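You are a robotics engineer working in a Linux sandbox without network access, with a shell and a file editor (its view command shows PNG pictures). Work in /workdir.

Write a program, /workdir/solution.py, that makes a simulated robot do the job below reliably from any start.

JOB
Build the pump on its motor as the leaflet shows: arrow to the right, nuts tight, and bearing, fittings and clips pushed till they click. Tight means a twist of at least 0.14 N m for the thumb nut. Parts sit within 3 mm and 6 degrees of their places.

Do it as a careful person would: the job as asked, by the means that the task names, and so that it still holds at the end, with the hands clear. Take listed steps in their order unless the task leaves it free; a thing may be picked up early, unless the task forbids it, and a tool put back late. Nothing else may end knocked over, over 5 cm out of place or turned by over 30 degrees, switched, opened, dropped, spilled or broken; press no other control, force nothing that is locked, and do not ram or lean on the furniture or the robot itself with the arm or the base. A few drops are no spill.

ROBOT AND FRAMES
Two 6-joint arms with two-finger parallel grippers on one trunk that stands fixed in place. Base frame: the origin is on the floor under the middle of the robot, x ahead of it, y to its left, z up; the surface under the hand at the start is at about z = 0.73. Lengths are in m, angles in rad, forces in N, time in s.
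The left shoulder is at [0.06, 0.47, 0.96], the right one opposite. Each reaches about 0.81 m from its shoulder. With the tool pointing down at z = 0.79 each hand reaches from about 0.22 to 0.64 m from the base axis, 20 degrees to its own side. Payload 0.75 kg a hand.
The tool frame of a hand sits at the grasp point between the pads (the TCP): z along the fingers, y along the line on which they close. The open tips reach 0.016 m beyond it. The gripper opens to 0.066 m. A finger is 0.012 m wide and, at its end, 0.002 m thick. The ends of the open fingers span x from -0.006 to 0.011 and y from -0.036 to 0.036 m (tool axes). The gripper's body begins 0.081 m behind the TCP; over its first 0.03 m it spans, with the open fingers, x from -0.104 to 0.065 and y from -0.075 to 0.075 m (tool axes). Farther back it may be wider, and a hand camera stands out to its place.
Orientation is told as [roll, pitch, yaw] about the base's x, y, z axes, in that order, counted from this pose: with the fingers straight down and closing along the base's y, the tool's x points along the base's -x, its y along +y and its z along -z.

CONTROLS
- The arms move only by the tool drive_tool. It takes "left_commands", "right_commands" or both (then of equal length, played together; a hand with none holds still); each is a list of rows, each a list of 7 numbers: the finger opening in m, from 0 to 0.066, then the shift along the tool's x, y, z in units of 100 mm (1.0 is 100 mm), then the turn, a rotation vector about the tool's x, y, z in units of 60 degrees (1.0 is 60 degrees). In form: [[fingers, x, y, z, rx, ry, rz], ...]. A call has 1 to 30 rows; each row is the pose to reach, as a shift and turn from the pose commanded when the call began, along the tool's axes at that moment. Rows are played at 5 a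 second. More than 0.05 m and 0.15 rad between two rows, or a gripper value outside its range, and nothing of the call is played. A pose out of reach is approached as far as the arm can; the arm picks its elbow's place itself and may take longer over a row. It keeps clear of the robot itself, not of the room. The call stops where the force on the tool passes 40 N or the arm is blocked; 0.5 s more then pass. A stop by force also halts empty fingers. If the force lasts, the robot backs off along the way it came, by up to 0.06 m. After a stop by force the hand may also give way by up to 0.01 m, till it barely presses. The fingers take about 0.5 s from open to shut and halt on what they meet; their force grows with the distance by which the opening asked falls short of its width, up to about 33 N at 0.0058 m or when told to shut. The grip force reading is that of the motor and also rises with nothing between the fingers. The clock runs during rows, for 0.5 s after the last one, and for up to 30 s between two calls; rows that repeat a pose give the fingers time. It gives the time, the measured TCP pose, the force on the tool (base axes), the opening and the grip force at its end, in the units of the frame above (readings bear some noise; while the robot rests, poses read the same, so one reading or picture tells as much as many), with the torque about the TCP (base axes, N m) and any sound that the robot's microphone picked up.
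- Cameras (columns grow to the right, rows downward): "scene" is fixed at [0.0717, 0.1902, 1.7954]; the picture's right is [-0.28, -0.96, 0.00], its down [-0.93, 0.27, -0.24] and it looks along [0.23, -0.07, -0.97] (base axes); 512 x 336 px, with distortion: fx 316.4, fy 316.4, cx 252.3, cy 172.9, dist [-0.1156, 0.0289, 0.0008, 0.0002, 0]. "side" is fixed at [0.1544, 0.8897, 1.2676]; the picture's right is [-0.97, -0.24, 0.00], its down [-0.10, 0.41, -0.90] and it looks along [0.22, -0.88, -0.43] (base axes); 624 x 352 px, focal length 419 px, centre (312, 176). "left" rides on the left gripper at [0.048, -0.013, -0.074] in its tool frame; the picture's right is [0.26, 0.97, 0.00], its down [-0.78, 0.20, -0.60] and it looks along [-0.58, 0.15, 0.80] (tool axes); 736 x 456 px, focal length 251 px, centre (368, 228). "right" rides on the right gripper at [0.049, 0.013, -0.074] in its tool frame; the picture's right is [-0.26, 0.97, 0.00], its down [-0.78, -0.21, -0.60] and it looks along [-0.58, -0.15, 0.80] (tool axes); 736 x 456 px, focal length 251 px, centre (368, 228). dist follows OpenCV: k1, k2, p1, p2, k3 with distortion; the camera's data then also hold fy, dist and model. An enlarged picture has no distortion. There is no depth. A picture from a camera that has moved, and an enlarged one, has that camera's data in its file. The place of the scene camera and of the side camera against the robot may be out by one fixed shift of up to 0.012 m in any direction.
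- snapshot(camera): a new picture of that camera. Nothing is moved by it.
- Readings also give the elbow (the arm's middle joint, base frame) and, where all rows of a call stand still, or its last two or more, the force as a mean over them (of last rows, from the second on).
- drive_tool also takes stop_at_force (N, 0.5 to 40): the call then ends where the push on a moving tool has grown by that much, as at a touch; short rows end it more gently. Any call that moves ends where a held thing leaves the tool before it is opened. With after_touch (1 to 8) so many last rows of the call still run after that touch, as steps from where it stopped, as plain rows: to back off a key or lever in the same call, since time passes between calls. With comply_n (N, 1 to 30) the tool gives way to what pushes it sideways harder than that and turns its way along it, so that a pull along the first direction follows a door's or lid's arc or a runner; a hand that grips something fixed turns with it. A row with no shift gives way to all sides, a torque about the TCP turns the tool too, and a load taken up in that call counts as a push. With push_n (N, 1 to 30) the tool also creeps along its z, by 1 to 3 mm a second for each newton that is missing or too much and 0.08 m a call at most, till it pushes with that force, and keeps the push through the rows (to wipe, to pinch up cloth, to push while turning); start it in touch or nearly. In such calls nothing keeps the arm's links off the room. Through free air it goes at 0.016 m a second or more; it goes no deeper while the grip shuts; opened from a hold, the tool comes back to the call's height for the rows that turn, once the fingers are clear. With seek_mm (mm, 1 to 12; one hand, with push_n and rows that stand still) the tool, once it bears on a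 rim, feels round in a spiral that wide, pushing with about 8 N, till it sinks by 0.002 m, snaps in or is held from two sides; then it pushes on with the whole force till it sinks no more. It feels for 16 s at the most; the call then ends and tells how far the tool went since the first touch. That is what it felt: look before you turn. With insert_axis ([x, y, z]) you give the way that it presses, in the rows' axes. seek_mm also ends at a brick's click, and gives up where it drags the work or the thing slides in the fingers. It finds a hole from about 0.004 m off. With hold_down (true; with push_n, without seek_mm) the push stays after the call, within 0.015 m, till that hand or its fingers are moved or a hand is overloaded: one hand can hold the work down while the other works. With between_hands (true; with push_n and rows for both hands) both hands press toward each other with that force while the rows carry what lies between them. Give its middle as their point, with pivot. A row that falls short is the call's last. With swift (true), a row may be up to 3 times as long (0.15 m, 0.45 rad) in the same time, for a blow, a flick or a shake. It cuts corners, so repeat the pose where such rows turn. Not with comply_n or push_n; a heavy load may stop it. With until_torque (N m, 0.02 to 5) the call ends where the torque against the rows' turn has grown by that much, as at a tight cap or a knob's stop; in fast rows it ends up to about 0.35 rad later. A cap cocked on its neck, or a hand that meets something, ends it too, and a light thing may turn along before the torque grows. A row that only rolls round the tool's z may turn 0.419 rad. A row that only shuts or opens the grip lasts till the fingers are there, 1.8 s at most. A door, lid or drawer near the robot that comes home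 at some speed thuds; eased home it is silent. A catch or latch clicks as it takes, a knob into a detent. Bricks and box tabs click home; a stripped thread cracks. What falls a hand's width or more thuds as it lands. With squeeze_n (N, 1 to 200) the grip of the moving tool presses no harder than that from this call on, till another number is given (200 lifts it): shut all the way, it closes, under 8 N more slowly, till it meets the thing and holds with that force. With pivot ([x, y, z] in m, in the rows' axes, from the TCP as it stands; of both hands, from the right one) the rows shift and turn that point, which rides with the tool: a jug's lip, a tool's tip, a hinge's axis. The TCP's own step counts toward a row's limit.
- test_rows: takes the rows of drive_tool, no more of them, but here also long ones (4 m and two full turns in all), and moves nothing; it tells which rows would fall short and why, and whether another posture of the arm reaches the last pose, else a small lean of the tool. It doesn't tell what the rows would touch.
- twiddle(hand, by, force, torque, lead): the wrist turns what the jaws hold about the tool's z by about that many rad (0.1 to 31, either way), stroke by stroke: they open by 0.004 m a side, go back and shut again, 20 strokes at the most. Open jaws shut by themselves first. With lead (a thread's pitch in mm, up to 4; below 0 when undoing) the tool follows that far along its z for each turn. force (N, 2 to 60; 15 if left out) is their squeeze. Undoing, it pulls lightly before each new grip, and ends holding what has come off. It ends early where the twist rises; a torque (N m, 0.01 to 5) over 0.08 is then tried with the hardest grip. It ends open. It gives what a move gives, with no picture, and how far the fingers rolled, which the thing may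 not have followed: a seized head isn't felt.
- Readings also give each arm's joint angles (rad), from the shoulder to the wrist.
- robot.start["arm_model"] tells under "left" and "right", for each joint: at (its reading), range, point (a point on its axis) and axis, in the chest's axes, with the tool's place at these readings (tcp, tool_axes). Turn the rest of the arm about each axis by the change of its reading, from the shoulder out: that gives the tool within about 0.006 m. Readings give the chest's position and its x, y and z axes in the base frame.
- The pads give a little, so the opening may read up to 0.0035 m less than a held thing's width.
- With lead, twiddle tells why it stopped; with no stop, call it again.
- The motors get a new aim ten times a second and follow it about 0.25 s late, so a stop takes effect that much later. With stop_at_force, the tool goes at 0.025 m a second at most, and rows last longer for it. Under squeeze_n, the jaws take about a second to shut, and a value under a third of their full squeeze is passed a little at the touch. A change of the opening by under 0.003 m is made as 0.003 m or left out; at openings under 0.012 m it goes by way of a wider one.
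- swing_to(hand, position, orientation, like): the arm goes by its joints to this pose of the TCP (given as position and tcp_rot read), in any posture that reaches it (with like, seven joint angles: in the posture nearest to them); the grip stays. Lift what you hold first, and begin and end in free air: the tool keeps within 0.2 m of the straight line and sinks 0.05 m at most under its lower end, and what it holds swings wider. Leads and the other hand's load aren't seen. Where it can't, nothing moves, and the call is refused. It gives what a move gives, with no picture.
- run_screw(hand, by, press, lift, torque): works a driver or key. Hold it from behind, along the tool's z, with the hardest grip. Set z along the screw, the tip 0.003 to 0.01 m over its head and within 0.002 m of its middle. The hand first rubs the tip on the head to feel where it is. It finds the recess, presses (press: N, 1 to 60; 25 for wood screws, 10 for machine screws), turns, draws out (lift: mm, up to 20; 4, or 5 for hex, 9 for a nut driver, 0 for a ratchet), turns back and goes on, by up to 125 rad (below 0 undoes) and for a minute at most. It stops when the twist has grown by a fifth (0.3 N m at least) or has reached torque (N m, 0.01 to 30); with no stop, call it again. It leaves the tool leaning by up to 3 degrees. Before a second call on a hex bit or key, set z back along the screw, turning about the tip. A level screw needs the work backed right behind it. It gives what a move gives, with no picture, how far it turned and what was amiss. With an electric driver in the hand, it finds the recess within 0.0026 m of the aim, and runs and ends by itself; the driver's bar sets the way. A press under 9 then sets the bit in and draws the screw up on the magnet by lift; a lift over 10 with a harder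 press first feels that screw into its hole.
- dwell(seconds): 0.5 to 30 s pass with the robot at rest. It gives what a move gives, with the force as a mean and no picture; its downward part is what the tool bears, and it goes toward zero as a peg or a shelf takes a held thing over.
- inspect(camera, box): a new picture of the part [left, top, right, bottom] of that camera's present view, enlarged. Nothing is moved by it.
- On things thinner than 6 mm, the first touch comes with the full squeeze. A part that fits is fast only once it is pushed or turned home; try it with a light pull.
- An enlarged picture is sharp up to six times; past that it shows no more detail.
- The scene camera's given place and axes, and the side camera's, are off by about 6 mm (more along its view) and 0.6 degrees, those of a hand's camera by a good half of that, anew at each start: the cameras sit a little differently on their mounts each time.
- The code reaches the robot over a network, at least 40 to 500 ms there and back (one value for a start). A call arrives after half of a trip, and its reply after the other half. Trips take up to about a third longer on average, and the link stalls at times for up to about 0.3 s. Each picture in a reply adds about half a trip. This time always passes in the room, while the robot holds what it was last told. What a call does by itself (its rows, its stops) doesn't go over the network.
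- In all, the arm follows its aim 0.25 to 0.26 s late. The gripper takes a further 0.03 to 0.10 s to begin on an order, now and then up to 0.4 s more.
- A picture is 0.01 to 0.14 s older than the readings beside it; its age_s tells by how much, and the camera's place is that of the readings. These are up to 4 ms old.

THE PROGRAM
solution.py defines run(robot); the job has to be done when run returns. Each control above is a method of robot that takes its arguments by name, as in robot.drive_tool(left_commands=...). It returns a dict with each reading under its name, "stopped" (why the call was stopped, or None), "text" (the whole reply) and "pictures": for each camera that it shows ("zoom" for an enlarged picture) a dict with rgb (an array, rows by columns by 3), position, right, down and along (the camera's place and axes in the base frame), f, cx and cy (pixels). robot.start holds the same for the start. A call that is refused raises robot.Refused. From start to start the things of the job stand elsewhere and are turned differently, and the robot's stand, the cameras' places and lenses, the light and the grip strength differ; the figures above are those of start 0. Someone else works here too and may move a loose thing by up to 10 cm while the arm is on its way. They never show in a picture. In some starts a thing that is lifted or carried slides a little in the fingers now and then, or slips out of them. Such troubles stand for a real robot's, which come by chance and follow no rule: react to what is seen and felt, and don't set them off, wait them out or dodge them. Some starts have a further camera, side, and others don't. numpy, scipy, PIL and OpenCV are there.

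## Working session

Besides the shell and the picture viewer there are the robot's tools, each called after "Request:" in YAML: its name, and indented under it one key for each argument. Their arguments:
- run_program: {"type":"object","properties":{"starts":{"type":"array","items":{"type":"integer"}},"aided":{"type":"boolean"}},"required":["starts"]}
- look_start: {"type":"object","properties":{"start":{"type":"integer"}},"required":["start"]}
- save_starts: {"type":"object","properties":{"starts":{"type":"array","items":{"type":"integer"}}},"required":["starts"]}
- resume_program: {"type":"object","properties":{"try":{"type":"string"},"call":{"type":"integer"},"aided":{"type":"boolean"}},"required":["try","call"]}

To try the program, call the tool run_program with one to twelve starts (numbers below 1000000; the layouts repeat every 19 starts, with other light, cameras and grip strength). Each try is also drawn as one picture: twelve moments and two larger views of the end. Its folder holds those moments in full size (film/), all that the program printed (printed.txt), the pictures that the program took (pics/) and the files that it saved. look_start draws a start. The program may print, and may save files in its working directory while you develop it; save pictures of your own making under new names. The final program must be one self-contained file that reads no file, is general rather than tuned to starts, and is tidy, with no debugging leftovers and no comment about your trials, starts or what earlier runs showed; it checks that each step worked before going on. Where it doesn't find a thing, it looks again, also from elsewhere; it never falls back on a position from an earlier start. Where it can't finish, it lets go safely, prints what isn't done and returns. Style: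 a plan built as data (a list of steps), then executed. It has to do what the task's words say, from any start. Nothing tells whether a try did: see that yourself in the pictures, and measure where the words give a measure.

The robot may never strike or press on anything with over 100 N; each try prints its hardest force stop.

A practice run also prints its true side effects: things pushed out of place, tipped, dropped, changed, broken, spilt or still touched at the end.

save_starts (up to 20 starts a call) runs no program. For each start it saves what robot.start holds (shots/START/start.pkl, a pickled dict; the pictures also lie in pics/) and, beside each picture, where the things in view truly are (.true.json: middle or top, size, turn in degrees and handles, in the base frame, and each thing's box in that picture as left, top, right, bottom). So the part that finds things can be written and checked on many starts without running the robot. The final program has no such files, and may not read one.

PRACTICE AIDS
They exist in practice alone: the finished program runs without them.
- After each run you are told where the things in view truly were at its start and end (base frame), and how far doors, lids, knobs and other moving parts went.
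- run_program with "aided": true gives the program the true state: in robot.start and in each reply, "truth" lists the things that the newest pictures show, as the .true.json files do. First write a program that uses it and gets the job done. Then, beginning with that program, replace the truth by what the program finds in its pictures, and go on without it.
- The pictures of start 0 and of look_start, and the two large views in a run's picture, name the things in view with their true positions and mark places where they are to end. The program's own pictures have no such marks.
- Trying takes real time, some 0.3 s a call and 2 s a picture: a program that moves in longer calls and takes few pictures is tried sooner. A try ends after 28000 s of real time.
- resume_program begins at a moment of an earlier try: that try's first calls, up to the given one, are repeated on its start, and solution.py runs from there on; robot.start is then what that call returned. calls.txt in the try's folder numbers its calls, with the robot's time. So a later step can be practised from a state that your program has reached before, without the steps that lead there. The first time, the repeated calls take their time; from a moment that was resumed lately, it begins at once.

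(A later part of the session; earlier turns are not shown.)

```bash
cd /workdir; cat src/f_parts.py; cat src/i_bench.py
```

```text
# ---------------------------------------------------------------- kinds of things

ROUND = 24
GRIP_OVERRUN = 0.0003


def spins(count):
    return np.array([turn(2 * np.pi * k / count * Z) for k in range(count)])


def hoop(radius, z, count=16):
    return np.column_stack([circle(radius, count), np.full(count, z)]) * MM


class Mark:
    """A patch of colour that tells a thing from itself turned round, and the mix of channels that shows it."""

    def __init__(self, marked, plain, mix, reverse):
        self.patches, self.mix, self.reverse = (marked, plain), mix, reverse

    def evidence(self, shape, pose, view, blockers):
        eye, tones = view.pose[:3, 3], []
        for patch, share in zip(self.patches, (0.5, 0.2)):
            points = apply(pose, patch[~shape.hides(patch, apply(inv(pose), eye), -0.06 * MM)])
            points = points[~blockers.hides(points, eye, 0.8 * MM) & view.holds(view.project(points)[0])]
            if len(points) < 3:
                return 0.0
            tones.append(np.quantile(np.log(view.colours(points) + 6) @ self.mix, share))
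        return tones[0] - tones[1] - 0.5


WINGS = np.array([(x, s * y, 30) for x, y in ((5, 4.5), (5, 6.5), (7, 5), (9, 4.6)) for s in (-1, 1)]) * MM
ARROW = Mark(WINGS, WINGS * (-1, 1, 1), (0, 3, 0), turn(np.pi * Z))
BLACK_END = Mark(np.vstack([hoop(2.5, 18), hoop(4.3, 17.5)]),
                 np.vstack([hoop(6, 5), hoop(6, 12), hoop(5.4, 17)]), (-1.6, 1.6, 0), shift(z=0.018) @ turn(np.pi * X))


class Kind:
    """A model with its tints against the wood, its symmetry about z, the sides that it may lie on, and the
    pinches by which it is held and pushed."""

    def __init__(self, name, shape, tints, folds, downs, pinches=(), pushes=(), mass=0.01, squash=None, mark=None):
        self.name, self.shape, self.tints, self.folds = name, shape, np.reshape(tints, (-1, 2)), folds
        self.mass, self.squash, self.mark = mass, squash, mark
        self.gripped = shape.narrowed(1 - (squash + GRIP_OVERRUN) / pinches[0].width) if squash else shape
        self.vertices, self.cloud = shape.vertices(), shape.cloud(0.003)
        self.middle = (self.vertices.min(axis=0) + self.vertices.max(axis=0)) / 2
        self.radius = np.linalg.norm(self.vertices - self.middle, axis=1).max()
        self.rests, size = [self.rest(down) for down in downs], np.ptp(self.vertices, axis=0)
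        self.is_flat, self.is_plate = size[1] > 1.8 * size[2], size[1] > 0.05
        ways = [(pinch, way) for pinch in pinches for way in ((1, -1) if folds % 2 or pinch.line[2] else (1,))]
        self.grasps = [Grasp(pinch, lean, way) for pinch, way in ways for lean in self.leans(pinch, way, 7.5)]
        self.makeshifts = [Grasp(pinch, lean, way, aside) for pinch, way in ways
                           for lean in self.leans(pinch, way, 3.75) for aside in (0, -0.003, 0.003)]
        self.pushes = [Grasp(pinch, lean, push=True) for pinch in pushes for lean in np.arange(-67.5, 68, 7.5) * DEG]

    def leans(self, pinch, way, step):
        """The leans at which the fingers pass whatever stands out beyond the pinch."""
        proud = self.cloud[np.abs((self.cloud - pinch.point) @ pinch.line) > pinch.width / 2 + 0.002]
        jaws = fingers(pinch.width)
        return [lean for lean in np.arange(-180, 180, step) * DEG
                if not len(proud) or jaws.clearance(apply(Grasp(pinch, lean, way).pose, proud)) > 0.0015]

    def rest(self, down):
        """The pose on a level surface through the origin, with that side down and the middle over it."""
        pose = frame(align(down, -Z))
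        return moved(pose, -np.append(apply(pose, self.middle)[:2], apply(pose, self.vertices)[:, 2].min()))

    def lies(self, fallen):
        """The rests to be looked for, each with its odds. A flat thing lies on its edge or back only after a fall."""
        if self.is_flat:
            return [(self.rests[0], 1), *((rest, 0.78) for rest in self.rests[1:] if fallen)]
        return [(rest, 0.96 ** rank) for rank, rest in enumerate(self.rests)]

    def yaws(self, rest):
        """The distinct ways to turn the resting thing about the vertical."""
        count = 24 // self.folds if abs(rest[2, 2]) > 0.9 else 24
        return spins(24)[:count]

    def settled(self, pose, ground):
        """The resting pose nearest to this one, on a surface of that height."""
        rest = max(self.rests, key=lambda rest: self.likeness(rest, pose))
        twin = max(spins(self.folds), key=lambda twin: (rest @ twin)[2, :3] @ pose[2, :3])
        level = frame(align(pose[:3, :3] @ (rest @ twin)[2, :3], Z) @ pose[:3, :3])
        return moved(level, np.append((apply(pose, self.middle) - apply(level, self.middle))[:2], ground + rest[2, 3]))

    def twin(self, pose, like):
        """The pose, turned within the kind's symmetry to be as near as can be to another."""
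        relative = pose[:3, :3].T @ like[:3, :3]
        angle = np.arctan2(relative[1, 0] - relative[0, 1], relative[0, 0] + relative[1, 1])
        pitch = 2 * np.pi / self.folds
        return pose @ turn((angle if self.folds == ROUND else round(angle / pitch) * pitch) * Z)

    def likeness(self, rest, pose):
        return ((rest @ spins(self.folds))[:, 2, :3] @ pose[2, :3]).max()

    def is_reversed(self, pose, view, blockers):
        if not self.mark:
            return False
        own, other = (self.mark.evidence(self.shape, p, view, blockers) for p in (pose, pose @ self.mark.reverse))
        log("   mark", self.name, round(own, 2), round(other, 2))
        return other > own + 0.2

    def resembles(self, tint):
        return any(norm(tint - own) < 0.2 + 0.35 * norm(own) for own in self.tints)


class Pinch:
    """Where the fingertips go on a part, their closing line and their opening (in mm), what that costs, and how
    much more if the part is to be seated so."""

    def __init__(self, point, line, width, cost=0.0, clumsy=0.0):
        self.point, self.line, self.width = np.multiply(point, MM), unit(line), width * MM
        self.cost, self.clumsy = cost, clumsy


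class Grasp:
    """A pinch at a lean, perhaps with the part nearer to one finger: the part's pose in the tool's frame."""

    def __init__(self, pinch, lean, way=1, aside=0.0, push=False):
        self.tip = TIP + push * np.sign(lean) * 0.005 * X + aside * Y
        axes = align(Y, way * pinch.line) @ rot(-lean * Y) @ FINGERS_DOWN
        self.pose = inv(frame(axes, pinch.point - axes @ self.tip))
        self.width, self.clumsy, self.lean = pinch.width, pinch.clumsy, lean
        self.cost = pinch.cost + 3 * push * lean ** 2 + 100 * abs(aside)


class Thing:
    """A thing and its pose: in the base frame on the table, in the motor's frame on the pump, and in the
    tool's frame, with its width between the fingers, in a hand."""

    def __init__(self, kind, pose, width=None):
        self.kind, self.pose, self.width, self.cost = kind, pose, width, 0
        self.anchor, self.sure, self.unseen = None, True, 0

    def middle(self):
        return apply(self.pose, self.kind.middle)

    def is_perched(self):
        """Whether the loose thing lies on top of the pump."""
        return bool(self.middle()[2] > MOTOR_FOOT + 0.08)


GREY, BRASS = (-0.16, 0.23), (0.08, -0.42)
BEARING = Kind("bearing", bearing_shape(), [(0.03, 0.06), (0.15, -0.12), GREY], ROUND, [-Z, X],
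               [Pinch(5 * Z, X, 29), Pinch(7 * Z, X, 29, 0.2)], [Pinch(17 * Z, X, 12)], mass=0.04)
HOUSING = Kind("bearing housing", plate_shape(0, 22, [17.2], [17.2], [(0, 0)]), GREY, 4, [-Z, X],
               [Pinch(9 * Z, X, 58)], [Pinch(25 * Z, X, 44)], mass=0.08)
DIAPHRAGM = Kind("diaphragm", diaphragm_shape(), (0.17, -0.34), 4, [-Z, X - 0.1 * Z, Z],
                 [Pinch(6 * Z, X, 58), Pinch(2.4 * Z, X, 28.6, 0.5, np.inf)], [Pinch(14 * Z, X + Y, 10)], squash=0.0015)
VALVE_PLATE = Kind("valve plate", plate_shape(0, 12, [2.8], [6.32]), GREY, 4, [-Z, X, Z],
                   [Pinch(4.5 * Z, X, 58), Pinch(6.5 * Z, X, 58, 0.2)], [Pinch(15 * Z, X + Y, 10)], mass=0.04)
CARTRIDGE = Kind("cartridge", cartridge_shape(), (0.45, 0.05), ROUND, [-Z, X, Z],
                 [Pinch(12 * Z, X, 12), Pinch(6 * Z, X, 12, 3, np.inf)], [Pinch(21 * Z, X, 2)], mark=BLACK_END)
COVER = Kind("cover", cover_shape(), GREY, 1, [-Z, Y, -Y, Z],
             [Pinch(14 * Z, Y, 58), *(Pinch((0, y, 15), X, 58, 1.5, np.inf) for y in (-19, 19))],
             [Pinch(33 * Z, X, 10), Pinch(33 * Z, Y, 10)], mass=0.08, mark=ARROW)
KNURL = Pinch(7.5 * Z, X, 20)
NUT = Kind("thumb nut", nut_shape(), BRASS, ROUND, [-Z, X, Z, 4.2 * X - 4 * Z], [KNURL], mass=0.02)
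FITTING = Kind("fitting", fitting_shape(), GREY, 6, [X], [Pinch(24 * Z, X, 24)], [Pinch(33 * Z, X, 17.5)])
CLIP = Kind("clip", clip_shape(), (-0.64, 0.77), 2, [Y, -Z, X, Z],
            [Pinch(27 * Z, X, 28, clumsy=6), Pinch(26 * Z, Y, 13), Pinch(29 * Z, Y, 13, 0.4),
             Pinch((11.5, 0, 17), Z, 34, 1.5, np.inf), Pinch(22 * Z, X, 28, 2, np.inf)], [Pinch(37 * Z, X, 17)])
HOLDER = Kind("holder", holder_shape(), (-0.33, 0.42), 4, [-Z])
KINDS = (BEARING, HOUSING, DIAPHRAGM, VALVE_PLATE, CARTRIDGE, COVER, NUT, FITTING, CLIP, HOLDER)
# ---------------------------------------------------------------- what is on the table

CELL = 0.0015
SHADED_ROWS = 50
PALM_MARGIN = 0.005
SAME_POSE = np.repeat([0.012, 15 * DEG], 3)
GRID = np.stack(np.meshgrid(np.arange(0.15, 0.82, CELL), np.arange(-0.72, 0.72, CELL), [TABLE + 0.008],
                            indexing="ij"), axis=-1)[:, :, 0]


class Tints:
    """A wide picture's brightness and tint, each against that of the wooden table."""

    def __init__(self, view, blockers):
        self.view, self.blockers = view, blockers
        logs = np.log(cv2.GaussianBlur(view.rgb.astype(np.float32), (0, 0), 0.8) + 6)
        self.image = logs @ np.array([[0, 1, 0], [1, -1, 0], [0, -1, 1]], np.float32).T
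        pixels, depth = view.project(GRID[::8, ::8].reshape(-1, 3))
        table = sample(self.image, pixels[None])[0][view.holds(pixels) & (depth > 0.05)]
        table = table[table[:, 0] > np.quantile(table[:, 0], 0.9) - 0.9]
        warmth = table[:, 1] - table[:, 2]
        self.wood = np.median(table[warmth > np.quantile(warmth, 0.85) - 0.15], axis=0)
        self.image -= self.wood

    def at(self, points):
        """The tints at the points (rows by columns), how unlike wood they are, and which are in the picture."""
        pixels, depth = self.view.project(points)
        tints = sample(self.image, pixels)
        return tints, np.hypot(tints[..., 1] / 0.1, tints[..., 2] / 0.15), self.view.holds(pixels) & (depth > 0.05)

    def hidden(self, points, blockers=None, grown=0.003):
        return (blockers or self.blockers).hides(points, self.view.pose[:3, 3], grown)


class Bench:
    """The loose things and the obstacles, as they were last seen."""

    def __init__(self, eyes):
        self.eyes, self.things, self.shunned, self.nearest, self.fallen = eyes, [], [], 0.35, None
        self.furnish(Shape())

    @contextlib.contextmanager
    def attempt(self, tool):
        """A pose of the tool at which something goes wrong is shunned from then on."""
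        self.shunned.append(tool)
        yield
        self.shunned.pop()

    def furnish(self, leaflet):
        self.furniture = Shape().add(BASE_PLATE).add(leaflet)
        self.furniture_cloud = self.furniture.cloud(0.012)

    def fixed(self):
        return Shape().add(self.eyes.pump, self.eyes.errors.motor(), edges=False).add(self.furniture)

    def of_kind(self, kind):
        return [thing for thing in self.things if thing.kind is kind]

    def obstacles(self, without=None):
        """Points on the pump and on the loose things."""
        return np.vstack([apply(self.eyes.errors.motor(), self.eyes.pump_cloud),
                          *(apply(t.pose, t.kind.cloud) for t in self.things if t is not without)])

    def clearance(self, arm, tool, opening, obstacles, load=None):
        """How far the hand, its load and the forearm stay from everything, less a margin for bulky things."""
        grip = fingers(opening)
        if load:
            grip.add(load.kind.shape, load.pose, edges=False)
        local, bulky = apply(inv(tool), obstacles), apply(inv(tool), self.furniture_cloud)
        local = np.vstack([local[np.abs(local + 0.1 * Z).max(axis=1) < 0.2], bulky[np.abs(bulky).max(axis=1) < 0.26]])
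        tips, palm = apply(tool, grip.vertices()), apply(tool, PALM.vertices())
        wrist = apply(tool, arm.linkage.wrist_in_tool)
        along, offsets = unit(arm.linkage.shoulder - wrist), obstacles[::3] - wrist
        offsets -= np.maximum(offsets @ along, 0)[:, None] * along
        return min(grip.clearance(local[np.abs(local).max(axis=1) < 0.11]), PALM.clearance(local) - PALM_MARGIN,
                   tips[:, 2].min() - TABLE + 0.003, palm[:, 2].min() - TABLE - PALM_MARGIN,
                   self.furniture.clearance(np.vstack([tips, palm])) - PALM_MARGIN,
                   np.linalg.norm(offsets, axis=1).min() - 0.045)

    def ground(self, point):
        """The height of what a thing at that place rests on."""
        if np.all(np.abs(apply(inv(self.eyes.errors.motor()), point)[:2]) < (0.055, 0.062)):
            return MOTOR_FOOT + 0.008
        holders = [t for t in self.of_kind(HOLDER) if norm((t.middle() - point)[:2]) > 0.015]
        return TABLE + 0.0085 * any(np.abs(apply(inv(t.pose), point)[:2]).max() < 0.052 for t in holders)

    def resting(self, thing):
        """The thing's pose as it must lie on level ground; on the pump it may lie anyhow."""
        return thing.pose if thing.is_perched() else thing.kind.settled(thing.pose, self.ground(thing.middle()))

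    def see(self, arm, thing, doubt=0.004):
        """Looks closely at a loose thing and corrects its pose."""
        kind = thing.kind
        view = arm.look(apply(thing.pose, kind.vertices), 0.004 + 2 * doubt)
        prior = self.resting(thing)
        blockers = self.eyes.blockers(arm).add(self.fixed())
        for height, tilt in ((0.0005, 0.3 * DEG), (0.005, 8 * DEG))[thing.is_perched():]:
            cov = spread((doubt, doubt, height), (tilt, tilt, 5 * DEG), lever=prior[:3, 3] - thing.middle())
            fit = self.eyes.sight(arm, view, kind.shape, prior, cov, blockers=blockers)
            if fit.good:
                reverse = kind.is_reversed(fit.pose, fit.traces[0].view, blockers)
                thing.pose = fit.seen @ kind.mark.reverse if reverse else fit.seen
                self.enter(thing)
                if reverse:
                    raise Setback(f"the {kind.name} lies the other way round")
                return
        self.things = [other for other in self.things if other is not thing]
        raise Setback(f"the {kind.name} isn't where it was")

    def glance(self, arm):
        view = arm.look()
        return Tints(view.placed(arm.tool() @ view.pose), self.eyes.blockers(arm).add(self.fixed()))

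    def find_leaflet(self, glances):
        """Places the leaflet where the pictures show paper inside its lower edges and none outside."""
        def rim(inset):
            half = LEAFLET_HALF - inset
            return np.array([y * Y + inset * LEAFLET_SLOPE for y in np.linspace(-half, half, 16)]
                            + [s * half * Y + d * LEAFLET_SLOPE for s in (-1, 1) for d in np.linspace(0.01, 0.12, 8)])
        centre, step = np.array([*self.eyes.errors.motor()[:2, 3] + (0.21, 0), 0]), np.array([0.012, 0.02, 4 * DEG])
        papers, signs = [], np.repeat([1, -1], 32)
        for glance in glances:
            rows, columns = np.mgrid[:glance.view.size[1]:2, :glance.view.size[0]:2]
            rays = glance.view.rays(np.column_stack([columns.ravel(), rows.ravel()]))
            hidden = glance.hidden(glance.view.pose[:3, 3] + 0.3 * unit(rays)).reshape(rows.shape)
            tints = glance.image[::2, ::2]
            paper = np.clip(1.5 - np.linalg.norm(tints[..., 1:] - GREY, axis=2) / 0.12, -1, 1)
            papers.append((np.minimum(paper, np.clip(3 * tints[..., 0] + 1, -1, 1)) * ~hidden).astype(np.float32))
        for span, inset in ((9, 0.009), (5, 0.003)):
            points = np.vstack([rim(inset), rim(-inset)])
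            places = centre + step * np.array(list(itertools.product(range(-span, span + 1), repeat=3)))
            poses = [frame(rot(yaw * Z), (x, y, TABLE)) for x, y, yaw in places]
            world, scores = np.array([apply(pose, points) for pose in poses]), 0
            for glance, paper in zip(glances, papers):
                pixels, depth = glance.view.project(world)
                scores += (sample(paper, pixels / 2) * (glance.view.holds(pixels) & (depth > 0.05))) @ signs
            centre, step = places[np.argmax(scores)], step / 4
        log("leaflet", centre * (1000, 1000, 57.3), scores.max())
        self.furnish(Shape().add(LEAFLET, poses[np.argmax(scores)]))

    def strike(self, glance):
        """Strikes out the things that are gone from a wide picture."""
        for thing in list(self.things):
            points = apply(thing.pose, thing.kind.cloud)[::3]
            _, odd, shown = (values[0] for values in glance.at(points[None]))
            shown &= ~glance.hidden(points)
            if shown.mean() > 0.7 and (odd[shown] > 0.45).mean() < 0.3:
                log("gone", thing.kind.name, thing.middle() * 1000)
                self.things.remove(thing)

    def unexplained(self, arm, glance, region):
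        """Where a wide picture shows something new: unlike wood, on a grey plate unlike both wood and grey, and
        in the robot's shadow at the table's near edge unlike the rest of that shadow."""
        tints, odd, shown = glance.at(GRID)
        motor, grey = self.eyes.errors.motor(), HOLDER.tints[0]
        fixed = self.eyes.blockers(arm).add(self.eyes.tower, motor, edges=False)
        known, plates = Shape().add(self.furniture), Shape().add(MOTOR_PLATE, motor)
        for thing in self.things:
            if thing.sure:
                (plates if thing.kind is HOLDER else known).add(thing.kind.shape, thing.pose, edges=False)
        share = np.clip(tints[..., 1:] @ grey / (grey @ grey), 0, 1.2)
        vivid = np.linalg.norm(tints[..., 1:] - share[..., None] * grey, axis=2) > 0.2
        marked, shaded = shown & (odd > 0.62) & region, tints[:SHADED_ROWS]
        shadow = np.median([np.roll(shaded, cells, axis=1) for cells in (-90, -70, -50, 50, 70, 90)], axis=0)
        marked[:SHADED_ROWS] &= np.linalg.norm((shaded - shadow) / (0.5, 0.1, 0.15), axis=2) > 0.7
        for shape, grown, masked in ((fixed, 0.003, True), (known, 0.007, True), (plates, 0.006, ~vivid)):
            asked = marked & masked
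            marked[asked] = ~glance.hidden(GRID[asked], shape, grown)
        marked = cv2.morphologyEx(marked.astype(np.uint8), cv2.MORPH_CLOSE, np.ones((3, 3)))
        return cv2.morphologyEx(marked, cv2.MORPH_OPEN, np.ones((3, 3)))

    def scan(self, arm, around=None, radius=0.45):
        """Brings the list of things up to date from a wide picture. A patch that fits nothing may be two things."""
        glance = self.glance(arm)
        self.strike(glance)
        around = glance.view.pose[:3, 3] if around is None else around
        tints, odd, _ = glance.at(GRID)
        marked = self.unexplained(arm, glance, np.linalg.norm(GRID[..., :2] - around[:2], axis=2) < radius + 0.1)
        keep_scan(glance, marked)
        count, labels, stats, _ = cv2.connectedComponentsWithStats(marked)

        def explain(cells):
            place = GRID[cells].mean(axis=0)
            covered = any(norm((t.middle() - place)[:2]) < 0.6 * t.kind.radius for t in self.things
                          if t.sure and t.kind is not HOLDER)
            if covered or norm((place - around)[:2]) > radius:
                return True
            tint = np.average(tints[cells][:, 1:], axis=0, weights=np.minimum(odd[cells], 3) ** 2)
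            return self.identify(arm, glance.view, place, ConvexHull(GRID[cells][:, :2]).volume, tint)
        for k in np.argsort(-stats[:, 4]):
            area, blob = stats[k, 4] * CELL ** 2, labels == k
            if k and area > 60e-6 and stats[k, 2:4].max() * CELL < 0.17 and not explain(blob) and area > 400e-6:
                offsets = GRID - GRID[blob].mean(axis=0)
                half = offsets @ np.linalg.svd(offsets[blob], full_matrices=False)[2][0] > 0
                explain(blob & half)
                explain(blob & ~half)

    def identify(self, arm, wide, place, area, tint):
        """Fits the kinds of like tint and size to an enlarged picture of a patch, and lists the best if it is good."""
        def cover(kind, rest):
            pixels = wide.project(apply(shift(*place[:2], ground) @ rest, kind.vertices))[0]
            return ConvexHull(wide.on_plane(pixels, GRID[0, 0, 2])[:, :2]).volume
        ground = self.ground(place)
        place = wide.on_plane(wide.project(place)[0], place[2] + ground - TABLE)
        options = [(kind, rest, odds) for kind in KINDS for rest, odds in kind.lies(kind is self.fallen)
                   if kind.resembles(tint) and 0.2 < area / cover(kind, rest) < 2.8]
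        log("patch", place * 1000, round(area * 1e6), tint, [k.name for k, *_ in options])
        if not options:
            return False
        view = arm.look(place[None], 2 * max(kind.radius for kind, *_ in options))
        view = view.placed(arm.tool() @ view.pose)
        blockers, fits = self.eyes.blockers(arm).add(self.fixed()), []
        for kind, rest, odds in options:
            guesses = [shift(*place[:2], ground) @ yaw @ rest for yaw in kind.yaws(rest)]
            cov = spread((0.015, 0.015, 0.004), (1.5 * DEG, 1.5 * DEG, 15 * DEG))
            fit = locate(kind.shape, [view], guesses, cov, 0.006 + 0.4 * kind.radius, blockers, reaches=(12, 6, 3))
            whole = Trace(kind.shape, fit.pose, view, border=-400)
            fit.kind, fit.merit = kind, odds * fit.merit * min(1, 0.25 + fit.count / max(len(whole.points), 1))
            fits.append(fit)
        best = max(fits, key=lambda fit: fit.merit)
        log("    ", [(f.kind.name, round(f.merit, 2)) for f in fits])
        note(best.kind.name.replace(" ", "_"), best)
        if best.merit < 0.48:
            return False
        kind = best.kind
        thing = Thing(kind, best.pose @ kind.mark.reverse if kind.is_reversed(best.pose, view, blockers) else best.pose)
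        thing.sure = best.merit > 0.62
        for other in self.things:
            if other.kind is kind and np.all(np.abs(gap(kind.twin(thing.pose, other.pose), other.pose)) < SAME_POSE):
                thing, other.sure = other, True
        self.enter(thing)
        return True

    def search_pump(self, arm, kind):
        """Lists a part of this kind that has come to lie on the pump or hangs on its studs, if there is one."""
        eyes = self.eyes
        deck = max([0.09, *(apply(p.pose, p.kind.vertices)[:, 2].max() for p in eyes.built.values() if p.kind.is_plate)])
        poses = [shift(z=deck) @ yaw @ rest for rest in kind.rests for yaw in kind.yaws(rest)]
        if kind.is_plate:
            poses = [shift(z=STUD_TOP - 0.004) @ yaw for yaw in kind.yaws(kind.rests[0])]
            poses += [shift(z=z) @ turn(tilt) @ yaw for z in np.arange(deck, STUD_TOP, 0.012)
                      for tilt in tilts(12 * DEG)[:5] for yaw in spins(4)[:4 // kind.folds]]
        view = arm.look(apply(eyes.errors.motor(), [(0, 0, deck), (0, 0, STUD_TOP + 0.02)]), 0.05)
        eyes.see_pump(arm, view)
        view, blockers = view.placed(arm.tool() @ view.pose), eyes.blockers(arm).add(self.fixed())
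        fit = locate(kind.shape, [view], list(eyes.errors.motor() @ poses), spread(0.015, 15 * DEG),
                     0.012 if kind.is_plate else 0.035, blockers, tries=8)
        note("perch", fit)
        thing = Thing(kind, fit.pose @ kind.mark.reverse if kind.is_reversed(fit.pose, view, blockers) else fit.pose)
        fitted = any(norm(apply(eyes.errors.motor(), part.middle()) - thing.middle()) < 0.8 * kind.radius
                     for part in eyes.built.values() if part.kind is kind)
        whole = fit.count > 0.5 * len(Trace(kind.shape, fit.pose, view).points)
        if fit.merit > 0.52 and whole and thing.is_perched() and not fitted:
            self.enter(thing)
        return thing in self.things

    def enter(self, thing):
        """Lists a thing in place of whatever was thought to lie just there."""
        def overlaps(other):
            apart = norm((other.middle() - thing.middle())[:2])
            stacked = (other.kind is HOLDER) != (thing.kind is HOLDER)
            return other is thing or apart < 0.5 * (other.kind.radius + thing.kind.radius) and not stacked
        self.things = [other for other in self.things if not overlaps(other)] + [thing]
```

```bash
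cd /workdir; cat src/g_arm.py; cat src/j_route.py
```

```text
# ---------------------------------------------------------------- moving an arm

FRICTION_BAND = np.array([4.5, 2.0, 7.0, 2.5, 3.0, 6.5]) * 1e-3
REST_SCATTER = np.array([1.5, 2.0, 2.0, 3.0, 3.0, 3.0]) * 1e-3
STIFFNESS = np.array([88.0, 220.0, 220.0, 55.0, 100.0, 45.0])
END_ROOM = np.array([0.1, 0.025, 0.025, 0.1, 0.067, 0.1])
ROW_SHIFT, ROW_TURN, ASTRAY = 0.045, 0.135, 0.25
PUSH_SHARES = (0.4, 0.7, 1, 1, 1, 0.6, 0.3)


class Friction:
    """A Kalman filter over what keeps the joints short of their aims: the offset of the commanded pose,
    a drifting rest, each joint's friction, the shoulder's friction under load, and weights that sag."""

    COMMAND, DRIFT, BAND, LOAD = slice(0, 6), slice(6, 12), slice(12, 19), 22

    def __init__(self, linkage, joints):
        self.linkage = linkage
        self.state = np.concatenate([np.zeros(12), FRICTION_BAND, [0.27, 0.5, 0.76, 0.05, 0]])
        self.cov = np.diag([*[0] * 6, *REST_SCATTER, *0.2 * FRICTION_BAND, 0.05, 0.2, 0.2, 0.06, 0]) ** 2
        self.bounds = np.outer((0.4, 1.7), self.state[self.BAND])
        self.lose_command(joints)

    def reset(self, index, value, deviation):
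        self.state[index], self.cov[index], self.cov[:, index] = value, 0, 0
        index = np.arange(len(self.state))[index]
        self.cov[index, index] = np.square(deviation)

    def lose_command(self, joints):
        self.anchor = self.linkage.forward(joints)[0][:3, 3]
        self.reset(self.COMMAND, 0, [0.006] * 3 + [0.015] * 3)

    def doubt(self):
        """Makes the next rest count for more."""
        self.cov[self.DRIFT, self.DRIFT] += np.diag(0.9 * REST_SCATTER) ** 2

    def bear(self, mass):
        self.reset(self.LOAD, mass, 0.5 * mass)

    def rows(self, joints, way):
        tool, points, axes = self.linkage.forward(joints)
        weights = 9.81 * np.array([(np.cross(place - points, Z) * axes).sum(axis=1) * (np.arange(6) < last)
                                   for place, last in ((points[2], 2), (points[4], 3), (tool[:3, 3], 6))]).T
        weights /= STIFFNESS[:, None]
        lever = np.eye(6)
        lever[:3, 3:] = -cross_matrix(tool[:3, 3] - self.anchor)
        command = np.linalg.pinv(self.linkage.jacobian(joints), 0.005) @ lever
        loaded = way * np.eye(6)[1] * abs(weights[1] @ (0.8, 1.0, 0.5 + self.state[self.LOAD]))
        return np.column_stack([-command, np.eye(6), np.eye(6) * way, loaded, weights, weights[:, 2]])

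    def offset(self, joints, way=0):
        return self.rows(joints, way) @ self.state

    def learn(self, joints, miss, travel, way, distance):
        """Takes in a rest: `travel` is how far each joint has gone since it last turned round."""
        self.cov[self.DRIFT, self.DRIFT] += np.diag(REST_SCATTER * min(0.2 + 2 * distance, 1)) ** 2
        sliding = (np.abs(way) == 1) & (travel * way > 0.002)
        rows = self.rows(joints, np.where(np.abs(travel) > 0.002, np.sign(travel), way))
        doubt = rows @ self.cov @ rows.T + np.diag(REST_SCATTER ** 2 * np.where(sliding, 1, 4))
        miss = miss - rows @ self.state
        doubt *= np.sqrt(max(miss @ np.linalg.solve(doubt, miss) / 60, 1))
        gain = self.cov @ rows.T @ np.linalg.inv(doubt)
        self.state += gain @ miss
        self.cov -= gain @ rows @ self.cov
        self.state[self.BAND] = np.clip(self.state[self.BAND], *self.bounds)


class Errors:
    """A Kalman filter over what the readings miss: each arm's joint offsets, play and tool mount, and
    the motor's pose."""

    PLAY = np.array([2.5, 1.5, 1.5, 2.0, 2.0, 2.0]) * 1e-3
    MOTOR = slice(36, 42)

    def __init__(self):
        arm = [0.015, 0.007, 0.007, 0.06, 0.06, 0.06, *self.PLAY, *[0.001] * 3, *[0.005] * 3]
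        self.cov = np.diag(arm + arm + [0.1, 0.1, 0.001, 0.002, 0.002, 0.04]) ** 2
        self.state, self.motor_guess = np.zeros(42), shift(0.45, 0, MOTOR_FOOT)

    def block(self, side, k):
        first = 18 * HANDS.index(side) + 6 * k
        return slice(first, first + 6)

    def joints(self, side):
        return self.state[self.block(side, 0)] + self.state[self.block(side, 1)]

    def mount(self, side):
        return moved(np.eye(4), self.state[self.block(side, 2)])

    def motor(self):
        return moved(self.motor_guess, self.state[self.MOTOR])

    def loosen(self, side, travel):
        """After a move the play seen before it says less."""
        play, kept = self.block(side, 1), 0.9 * np.exp(-np.abs(travel) / 0.06)
        self.state[play] *= kept
        self.cov[play] *= kept[:, None]
        self.cov[:, play] *= kept
        self.cov[play, play] += np.diag((1 - kept ** 2) * self.PLAY ** 2)

    def slope(self, arm, point, on_motor):
        """How each error would seem to move a thing at that point, as the arm's camera sees it."""
        tool, slope, lever = arm.tool(), np.zeros((6, 42)), np.eye(6)
        lever[:3, 3:] = -cross_matrix(point - tool[:3, 3])
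        slope[:, self.block(arm.side, 0)] = slope[:, self.block(arm.side, 1)] = arm.linkage.jacobian(arm.posture())
        slope[:, self.block(arm.side, 2)] = np.kron(np.eye(2), tool[:3, :3])
        slope = -lever @ slope
        if on_motor:
            slope[:, self.MOTOR] = np.eye(6)
            slope[:3, 39:] = -cross_matrix(point - self.motor()[:3, 3])
        return slope

    def update(self, slope, prior_cov, step, cov):
        """Takes in a fit that moved by `step` from its prior and left the covariance `cov`."""
        gain = self.cov @ slope.T @ np.linalg.inv(prior_cov)
        change = gain @ step
        self.state += change
        self.cov += np.diag((0.04 * change) ** 2) - gain @ (prior_cov - cov) @ gain.T


class Arm:
    """One arm, driven by its joints. `errors` holds what sight has shown to be wrong in its readings."""

    def __init__(self, robot, side, errors):
        self.robot, self.side, self.errors = robot, side, errors
        self.linkage = Linkage(robot.start["arm_model"][side], robot.start["chest position"])
        self.outward, self.clicks, self.jaws = np.sign(self.linkage.shoulder[1]), 0, WIDEST
        self.read(robot.start)
        self.friction = Friction(self.linkage, self.joints)
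        self.aim = self.joints + self.friction.offset(self.joints)
        self.picture = View(robot.start["pictures"][side])
        self.camera = inv(self.linkage.forward(self.joints)[0]) @ self.picture.pose
        self.held, self.slipped = None, False

    def read(self, reply):
        def get(name):
            return reply[f"{self.side}_{name}"]
        self.joints, self.opening = np.array(get("joint angles"))[JOINTS], get("opening")
        self.force = np.array(reply.get(f"{self.side}_mean force") or get("wrist_force"))
        self.torque = np.array(get("torque"))
        self.clicks += ("snap" in str(reply.get("heard"))) - ("pop" in str(reply.get("heard")))

    def posture(self):
        return self.joints + self.errors.joints(self.side)

    def tool_at(self, posture):
        return self.linkage.forward(posture)[0] @ self.errors.mount(self.side)

    def tool(self):
        return self.tool_at(self.posture())

    def limits(self):
        return self.linkage.limits.T + self.errors.joints(self.side)

    def posture_for(self, tool):
        """The posture for each pose, with every joint kept short of its ends."""
        low, high = self.limits()
        return np.clip(self.linkage.solve(tool @ inv(self.errors.mount(self.side))), low + END_ROOM, high - END_ROOM)

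    def send(self, aims, jaws=None):
        """Plays the joint aims, one a row; tells why the robot stopped, if it did."""
        before, stopped = self.joints, None
        self.jaws = self.jaws if jaws is None else jaws
        for first in range(0, len(aims), 30):
            origin = inv(self.linkage.forward(self.aim)[0])
            steps = [origin @ self.linkage.forward(aim)[0] for aim in aims[first:first + 30]]
            rows = [[float(v) for v in (self.jaws, *step[:3, 3] * 10, *rotvec(step) / (60 * DEG))] for step in steps]
            reply = self.robot.drive_tool(**{f"{self.side}_commands": rows})
            self.read(reply)
            self.aim = aims[first + len(rows) - 1]
            short = "out of reach" in reply["text"] or np.abs(self.joints - self.aim).max() > ASTRAY
            stopped = reply["stopped"] or ("a row fell short" if short else None)
            if stopped:
                log("   STOP", stopped, self.joints, self.aim)
                self.slipped |= "left the tool" in stopped
                self.lose_aim()
                break
        self.errors.loosen(self.side, self.joints - before)
        return stopped

    def lose_aim(self):
        """After a stop the robot aims at about where the arm is."""
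        self.friction.lose_command(self.joints)
        self.aim = self.joints + self.friction.offset(self.joints)

    def unbend(self, position):
        """Goes by its joints, fingers down: in a straight move a stretched elbow may fold the wrong way."""
        like = np.insert(self.linkage.solve(frame(FINGERS_DOWN, position)), 2, 0).tolist()
        self.read(self.robot.swing_to(hand=self.side, position=list(position), orientation=[0, 0, 0], like=like))
        self.lose_aim()

    def spaced(self, aims):
        """The aims, with rows put between those that lie too far apart."""
        rows = [self.aim]
        for aim in aims:
            start, count = rows[-1], 0
            while True:
                count += 1
                part = [start + (aim - start) * k / count for k in range(count + 1)]
                poses = [self.linkage.forward(q)[0] for q in part]
                steps = [gap(b, a) for a, b in zip(poses, poses[1:])]
                if all(norm(s[:3]) < ROW_SHIFT and norm(s[3:]) < ROW_TURN for s in steps):
                    break
            rows += part[1:]
        return rows[1:]

    def follow(self, postures, free=True, settle=3):
        """Goes through the postures, each joint led by its friction, and comes to rest at the last."""
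        if np.isnan(postures).any():
            raise Setback("out of reach")
        before, shown = self.joints, self.errors.joints(self.side)
        goals = np.array(postures) - shown
        aims, way, turned = [], np.zeros(6), before
        for step, goal in zip(np.diff([before, *goals], axis=0), goals):
            turned = np.where(way * step < 0, goal - step, turned)
            way = np.clip(np.where(way * step < 0, 0, way) + step / 0.001, -1, 1)
            aims.append(goal + self.friction.offset(goal, way))
        rows = self.spaced(aims + aims[-1:] * settle + [goals[-1] + self.friction.offset(goals[-1])])
        stopped = self.send(rows)
        trace_move(self, goals[-1], before, way)
        if free and not stopped:
            self.friction.learn(self.joints, aims[-1] - self.joints, self.joints - turned, way,
                                norm(self.joints - before))
        return stopped

    def line(self, start, end, pace):
        """Postures on the straight way between two tool poses, `pace` metres apart."""
        step = gap(end, start)
        count = int(np.ceil(max(norm(step[:3]), 0.2 * norm(step[3:]), 1e-9) / pace))
        postures = self.posture_for(np.array([blend(start, end, (k + 1) / count) for k in range(count)]))
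        if np.isnan(postures).any():
            raise Setback("out of reach")
        return postures

    def glide(self, tool, pace=0.008, free=True):
        return self.follow(self.line(self.tool(), tool, pace), free)

    def press(self, force, point, tool, stir=0.0):
        """Leans on a point with that force, a share of which may circle sideways, and eases off again so that a
        click falls within the call. Each joint aims beyond its place by what the force bends it back."""
        posture = self.posture_for(tool)
        if np.isnan(posture).any():
            raise Setback("out of reach")
        forces = np.outer(PUSH_SHARES, force)
        if stir:
            sideways = circle(stir * norm(force), 8) @ align(Z, force)[:, :2].T
            forces = np.insert(forces, 3, force + np.tile(sideways, (2, 1)), axis=0)
        loads = np.hstack([forces, np.cross(point - self.tool_at(posture)[:3, 3], forces)])
        rest = posture - self.errors.joints(self.side)
        return self.send(self.spaced([rest + bend + self.friction.offset(rest, np.clip(bend / 0.003, -1, 1))
                                      for bend in loads @ self.linkage.jacobian(posture) / STIFFNESS]))

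    def ease(self, kept=0.0):
        """Takes any push off the hand, where it stands, but for the share that is to be kept."""
        rest = (1 - kept) * (self.joints + self.friction.offset(self.joints)) + kept * self.aim
        if np.abs(rest - self.aim).max() > 0.008:
            self.send(self.spaced([(rest + self.aim) / 2, rest, rest]))

    def grip(self, width):
        self.send([self.aim] * 3, np.clip(width, 0, WIDEST))

    def carry(self, thing):
        """Notes what the hand holds from now on, if anything."""
        self.held, self.slipped = thing, False
        self.friction.bear(thing.kind.mass if thing else 0)

    def has_lost(self):
        """Whether the part has left the fingers: they close after a hard one, but not after a soft one."""
        return bool(self.held and (self.opening < 0.6 * self.held.width or self.held.kind.squash and self.slipped))

    def look(self, points=None, margin=0.01, most=5.0):
        """A picture of the hand's camera, enlarged round the points; its pose is in the tool's frame."""
        if points is None:
            return View(self.robot.snapshot(camera=self.side)["pictures"][self.side], self.camera)
        pixels, depth = self.picture.placed(self.tool() @ self.camera).project(points)
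        size = self.picture.size
        pad = (margin * self.picture.f / depth)[:, None]
        low, high = np.clip((pixels - pad).min(axis=0), 0, size), np.clip((pixels + pad).max(axis=0), 0, size)
        half = size / 2 * np.clip(((high - low) / size).max(), 1 / most, 1)
        middle = np.clip((low + high) / 2, half, size - half)
        window = [int(round(v)) for v in (*(middle - half), *(middle + half))]
        return View(self.robot.inspect(camera=self.side, box=window)["pictures"]["zoom"], self.camera)
# ---------------------------------------------------------------- choosing grasps and ways

RELAY_COST = 2.0
HEADROOM, RUNG = 0.015, 0.02
CARRY_LEVEL, LEVELS = TABLE + 0.04, (0.79, 0.85, 0.925, 1.0, 1.06)
RELAY_SPOTS = [(0.29, 0.0), (0.25, 0.1), (0.25, -0.1), (0.36, 0.28), (0.36, -0.28)]


def penalty(value, good, bad):
    """Nothing from `good` on, one at `bad`, and endless beyond it."""
    share = np.maximum((good - value) / (good - bad), 0)
    return np.where(share <= 1, share ** 2, np.inf)


def discomfort(arm, tools):
    """How ill each tool pose suits the arm; endless where it can't take it."""
    angles, (low, high) = arm.posture_for(tools), arm.limits()
    room = (np.minimum(angles - low, high - angles) / END_ROOM).min(axis=-1)
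    return (2 * penalty(arm.linkage.slack(tools), 0.04, 0.005) + penalty(room, 4.5, 1.2)
            + penalty(angles[..., 4], 0.6, 0.25) + np.nan_to_num(0.2 * angles[..., 3] ** 2 + 0.02 * angles[..., 5] ** 2))


def cheapest(costs):
    return tuple(int(k) for k in np.unravel_index(costs.argmin(), costs.shape))


def raised(pose, height):
    return shift(z=height) @ pose


def within_reach(arm, tool):
    """The pose, drawn level toward the shoulder if the arm needs that."""
    for _ in range(60):
        if arm.linkage.slack(tool) > 0.015:
            break
        tool = moved(tool, unit((arm.linkage.shoulder - tool[:3, 3]) * (1, 1, 0)) * 0.01)
    return tool


class Place:
    """Placements of a part, each with its symmetric twins, and what every arm's grasps cost at them."""

    def __init__(self, bench, arms, kind, poses, lift, play, things=None, grasps=None, final=False, daring=0.0):
        self.bench, self.arms, self.grasps, self.play, self.things = bench, arms, grasps or kind.grasps, play, things
        self.approach = [*(lift * k / 3 for k in (1, 2, 3)), *(lift + 0.025 * k * Z for k in (1, 2, 3, 4))]
        self.daring = daring
        self.poses, self.clouds = np.array(poses)[:, None] @ spins(kind.folds), {}
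        self.tools = self.poses[None] @ np.array([inv(grasp.pose) for grasp in self.grasps])[:, None, None]
        usable = self.tools[..., 2, 2] < 0.05
        tools = self.tools[usable]
        widths = np.broadcast_to(np.array([g.width + play for g in self.grasps])[:, None, None], usable.shape)[usable]
        lowest = (tools[:, 2, 3] - TABLE + (tools[:, 2, :3] @ PALM.vertices().T).min(axis=1) - PALM_MARGIN,
                  tools[:, 2, 3] - TABLE + (tools[:, 2, :3] @ fingers(0).vertices().T).min(axis=1)
                  - widths / 2 * np.abs(tools[:, 2, 1]))
        lean = np.arctan2(-tools[:, 2, 0], -tools[:, 2, 2])
        cost = (penalty(lowest[0], 0.02, 0.002) + penalty(lowest[1], 0.003, 0.001) + (lean - 0.35) ** 2
                + tools[:, 2, 1] ** 2 + 15 * final * np.maximum(np.abs(lean) - 0.73, 0) ** 2)
        for bad in bench.shunned:
            cost += 1.5 * ((np.linalg.norm(tools[:, :3, 3] - bad[:3, 3], axis=1) < 0.02)
                           & ((tools[:, :3, :3] * bad[:3, :3]).sum(axis=(1, 2)) > 2.8))
        usable[usable], tools, cost = np.isfinite(cost), tools[np.isfinite(cost)], cost[np.isfinite(cost)]
        self.cost = np.full((len(arms), *usable.shape), np.inf)
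        for costs, arm in zip(self.cost, arms):
            lifted = (0.5 + final) * discomfort(arm, shift(*lift) @ tools)
            costs[usable] = cost + np.maximum(discomfort(arm, tools), lifted)
        if final:
            self.cost += np.array([grasp.clumsy for grasp in self.grasps])[:, None, None]
        self.best, self.checked = self.cost.min(axis=3), set()

    def twin(self, stance):
        return int(self.cost[stance].argmin())

    def confirm(self, stance):
        """Adds the cost of nearby obstacles to the best twin of (arm, grasp, placement); true if that was known."""
        (a, g, m), s = stance, self.twin(stance)
        if (*stance, s) in self.checked:
            return True
        without = self.things[m] if self.things else None
        if without not in self.clouds:
            self.clouds[without] = self.bench.obstacles(without)
        width, room = self.grasps[g].width, np.inf
        for offset, play in [(0 * Z, -0.002), *((offset, self.play) for offset in (0 * Z, *self.approach))]:
            if room > -self.daring:
                room = min(room, self.bench.clearance(self.arms[a], moved(self.tools[g, m, s], offset),
                                                      min(width + play, WIDEST), self.clouds[without]))
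        self.cost[a, g, m, s] += (2 + 2000 * self.daring) * penalty(room, 0.005, 0.0003 - self.daring)
        self.best[stance] = self.cost[stance].min()
        self.checked.add((*stance, s))
        return False

    def describe(self, stance):
        """The stance's arm, grasp and pose of the part."""
        return self.arms[stance[0]], self.grasps[stance[1]], self.poses[stance[2], self.twin(stance)]

    def choice(self):
        """The cheapest stance of all, if there is one."""
        while np.isfinite(self.best.min()):
            stance = cheapest(self.best + np.array([grasp.cost for grasp in self.grasps])[:, None])
            if self.confirm(stance):
                return self.describe(stance)
        return None


class Leg:
    """One carry: which arm takes which thing by which grasp, and where it rests it if it can't go to its seat."""

    def __init__(self, arm, grasp, pose, thing, rest=None, cost=0.0, daring=0.0):
        self.arm, self.grasp, self.pick, self.thing = arm, grasp, pose @ inv(grasp.pose), thing
        self.rest, self.cost, self.daring = rest, cost, daring


def first_leg(source, seat, relays=None):
    """The first carry of the cheapest way from the source to the seat, with up to two rests on the table."""
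    grip = np.array([grasp.cost for grasp in source.grasps])[:, None]
    while True:
        onward = [seat.best + grip]
        for _ in range(2 if relays else 0):
            resting = (relays.best + onward[-1].min(axis=2, keepdims=True)).min(axis=(0, 1)) + RELAY_COST
            onward.append(relays.best + resting + grip)
        totals = [source.best + costs.min(axis=2, keepdims=True) for costs in onward]
        rests = int(np.argmin([total.min() for total in totals]))
        if not np.isfinite(totals[rests].min()):
            return None
        stances = [(source, cheapest(totals[rests]))]
        for left in range(rests, -1, -1):
            a, g, _ = stances[-1][1]
            m = int(onward[left][a, g].argmin())
            stances.append((relays if left else seat, (a, g, m)))
            if left:
                stances.append((relays, (*cheapest(relays.best[..., m] + onward[left - 1].min(axis=2)), m)))
        if all([place.confirm(stance) for place, stance in stances]):
            (_, start), (_, end) = stances[:2]
            return Leg(*source.describe(start), source.things[start[2]], relays.describe(end)[2] if rests else None,
                       totals[rests].min())


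def relay_poses(bench, kind):
    """Resting poses on free spots of the table, no nearer to its edge than things were found."""
    spots = GRID[54:300:7, 220:-220:7, :2].reshape(-1, 2)
    spots = spots[spots[:, 0] > bench.nearest + 0.02]
    room = cKDTree(bench.obstacles()[:, :2]).query(spots)[0] - kind.radius
    costs = [np.linalg.norm(spots - wanted, axis=1) + 0.2 * penalty(room, 0.05, 0.008) for wanted in RELAY_SPOTS]
    return [shift(*spots[cost.argmin()], TABLE) @ yaw @ rest
            for cost in costs for rest in kind.rests for yaw in kind.yaws(rest)]


class Way:
    """Finds a hand's way to a pose: straight up, across over whatever lies between, and straight down."""

    def __init__(self, bench, arm):
        self.bench, self.arm, self.obstacles = bench, arm, bench.obstacles()
        hand = fingers(arm.opening).add(PALM)
        self.hand = (hand.add(arm.held.kind.shape, arm.held.pose) if arm.held else hand).vertices()

    def probe(self, posture):
        arm, tool = self.arm, self.arm.tool_at(posture)
        return posture, apply(tool, self.hand), self.bench.clearance(arm, tool, arm.opening, self.obstacles, arm.held)

    def room(self, postures):
        def between(a, b):
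            stride, least = np.linalg.norm(a[1] - b[1], axis=1).max(), min(a[2], b[2])
            if stride < 0.008 or least < 0 or a[2] + b[2] - stride > 2 * HEADROOM:
                return least
            middle = self.probe((a[0] + b[0]) / 2)
            return min(between(a, middle), between(middle, b))
        probes = [self.probe(posture) for posture in postures]
        return min(between(a, b) for a, b in zip(probes, probes[1:]))

    def lowest(self, tool):
        return apply(tool, self.hand)[:, 2].min()

    def climbs(self, goal):
        """The postures from either end up to the lowest level at which the way across is free."""
        arm, ways = self.arm, []
        tools, ends = (arm.tool(), goal), [arm.posture(), arm.posture_for(goal)]
        if np.isnan(ends).any():
            raise Setback("out of reach")
        tightest = np.clip([self.probe(end)[2] for end in ends], (-1, 0), HEADROOM)
        least = max(self.lowest(tool) for tool in tools) if arm.held else 0
        for level in (least, *(level for level in LEVELS if level > least)):
            rises = [level - self.lowest(tool) for tool in tools]
            tops = [within_reach(arm, raised(tool, rise)) if rise > 0 else tool for tool, rise in zip(tools, rises)]
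            try:
                up, down = ([end, *arm.line(tool, top, RUNG)] for end, tool, top in zip(ends, tools, tops))
            except Setback:
                continue
            spare = [self.room(part) - min(room, 0.5 * room) + 0.001 for part, room in zip((up, down), tightest)]
            ways.append((min(*spare, 0.5 * (self.room([up[-1], down[-1]]) - HEADROOM)), up, down))
            if ways[-1][0] >= 0:
                break
        spare, up, down = max(ways, key=lambda way: way[0], default=(-1, None, None))
        if spare < -0.005:
            raise Setback(f"no free way for the {arm.side} arm")
        return up, down

    def low(self, up, down):
        """The way across in short steps, sunk as near to the table as the things on it allow."""
        def depth(shaft):
            return len(list(itertools.takewhile(
                lambda posture: np.isfinite(posture).all() and self.probe(posture)[2] > HEADROOM, shaft[1:])))
        arm, level = self.arm, self.lowest(self.arm.tool_at(up[-1]))
        stride = np.linalg.norm(self.probe(up[-1])[1] - self.probe(down[-1])[1], axis=1).max()
        shafts = [[top, *(arm.posture_for(raised(arm.tool_at(top), rung - self.lowest(arm.tool_at(top))))
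                          for rung in np.arange(level - RUNG, CARRY_LEVEL - RUNG / 2, -RUNG))]
                  for top in np.linspace(up[-1], down[-1], int(1.2 * stride / RUNG) + 2)[1:-1]]
        shafts = [up[::-1], *shafts, down[::-1]]
        depths = [depth(shaft) for shaft in shafts]
        rungs = [len(up) - 1, *(min(depths[max(k - 1, 0):k + 3]) for k in range(len(shafts) - 1)), len(down) - 1]
        return [shaft[k] for shaft, a, b in zip(shafts, rungs, rungs[1:])
                for k in np.linspace(a, b, abs(b - a) + 1).round().astype(int)]


def travel(bench, arm, goal):
    """Takes the hand to the pose; with a load it goes slowly and low, so that what slips doesn't fall far."""
    way = Way(bench, arm)
    up, down = way.climbs(goal)
    if arm.follow(way.low(up, down) if arm.held else [*up[1:], up[-1], down[-1], *down[::-1]]):
        raise Setback(f"the {arm.side} arm was stopped on its way")
```

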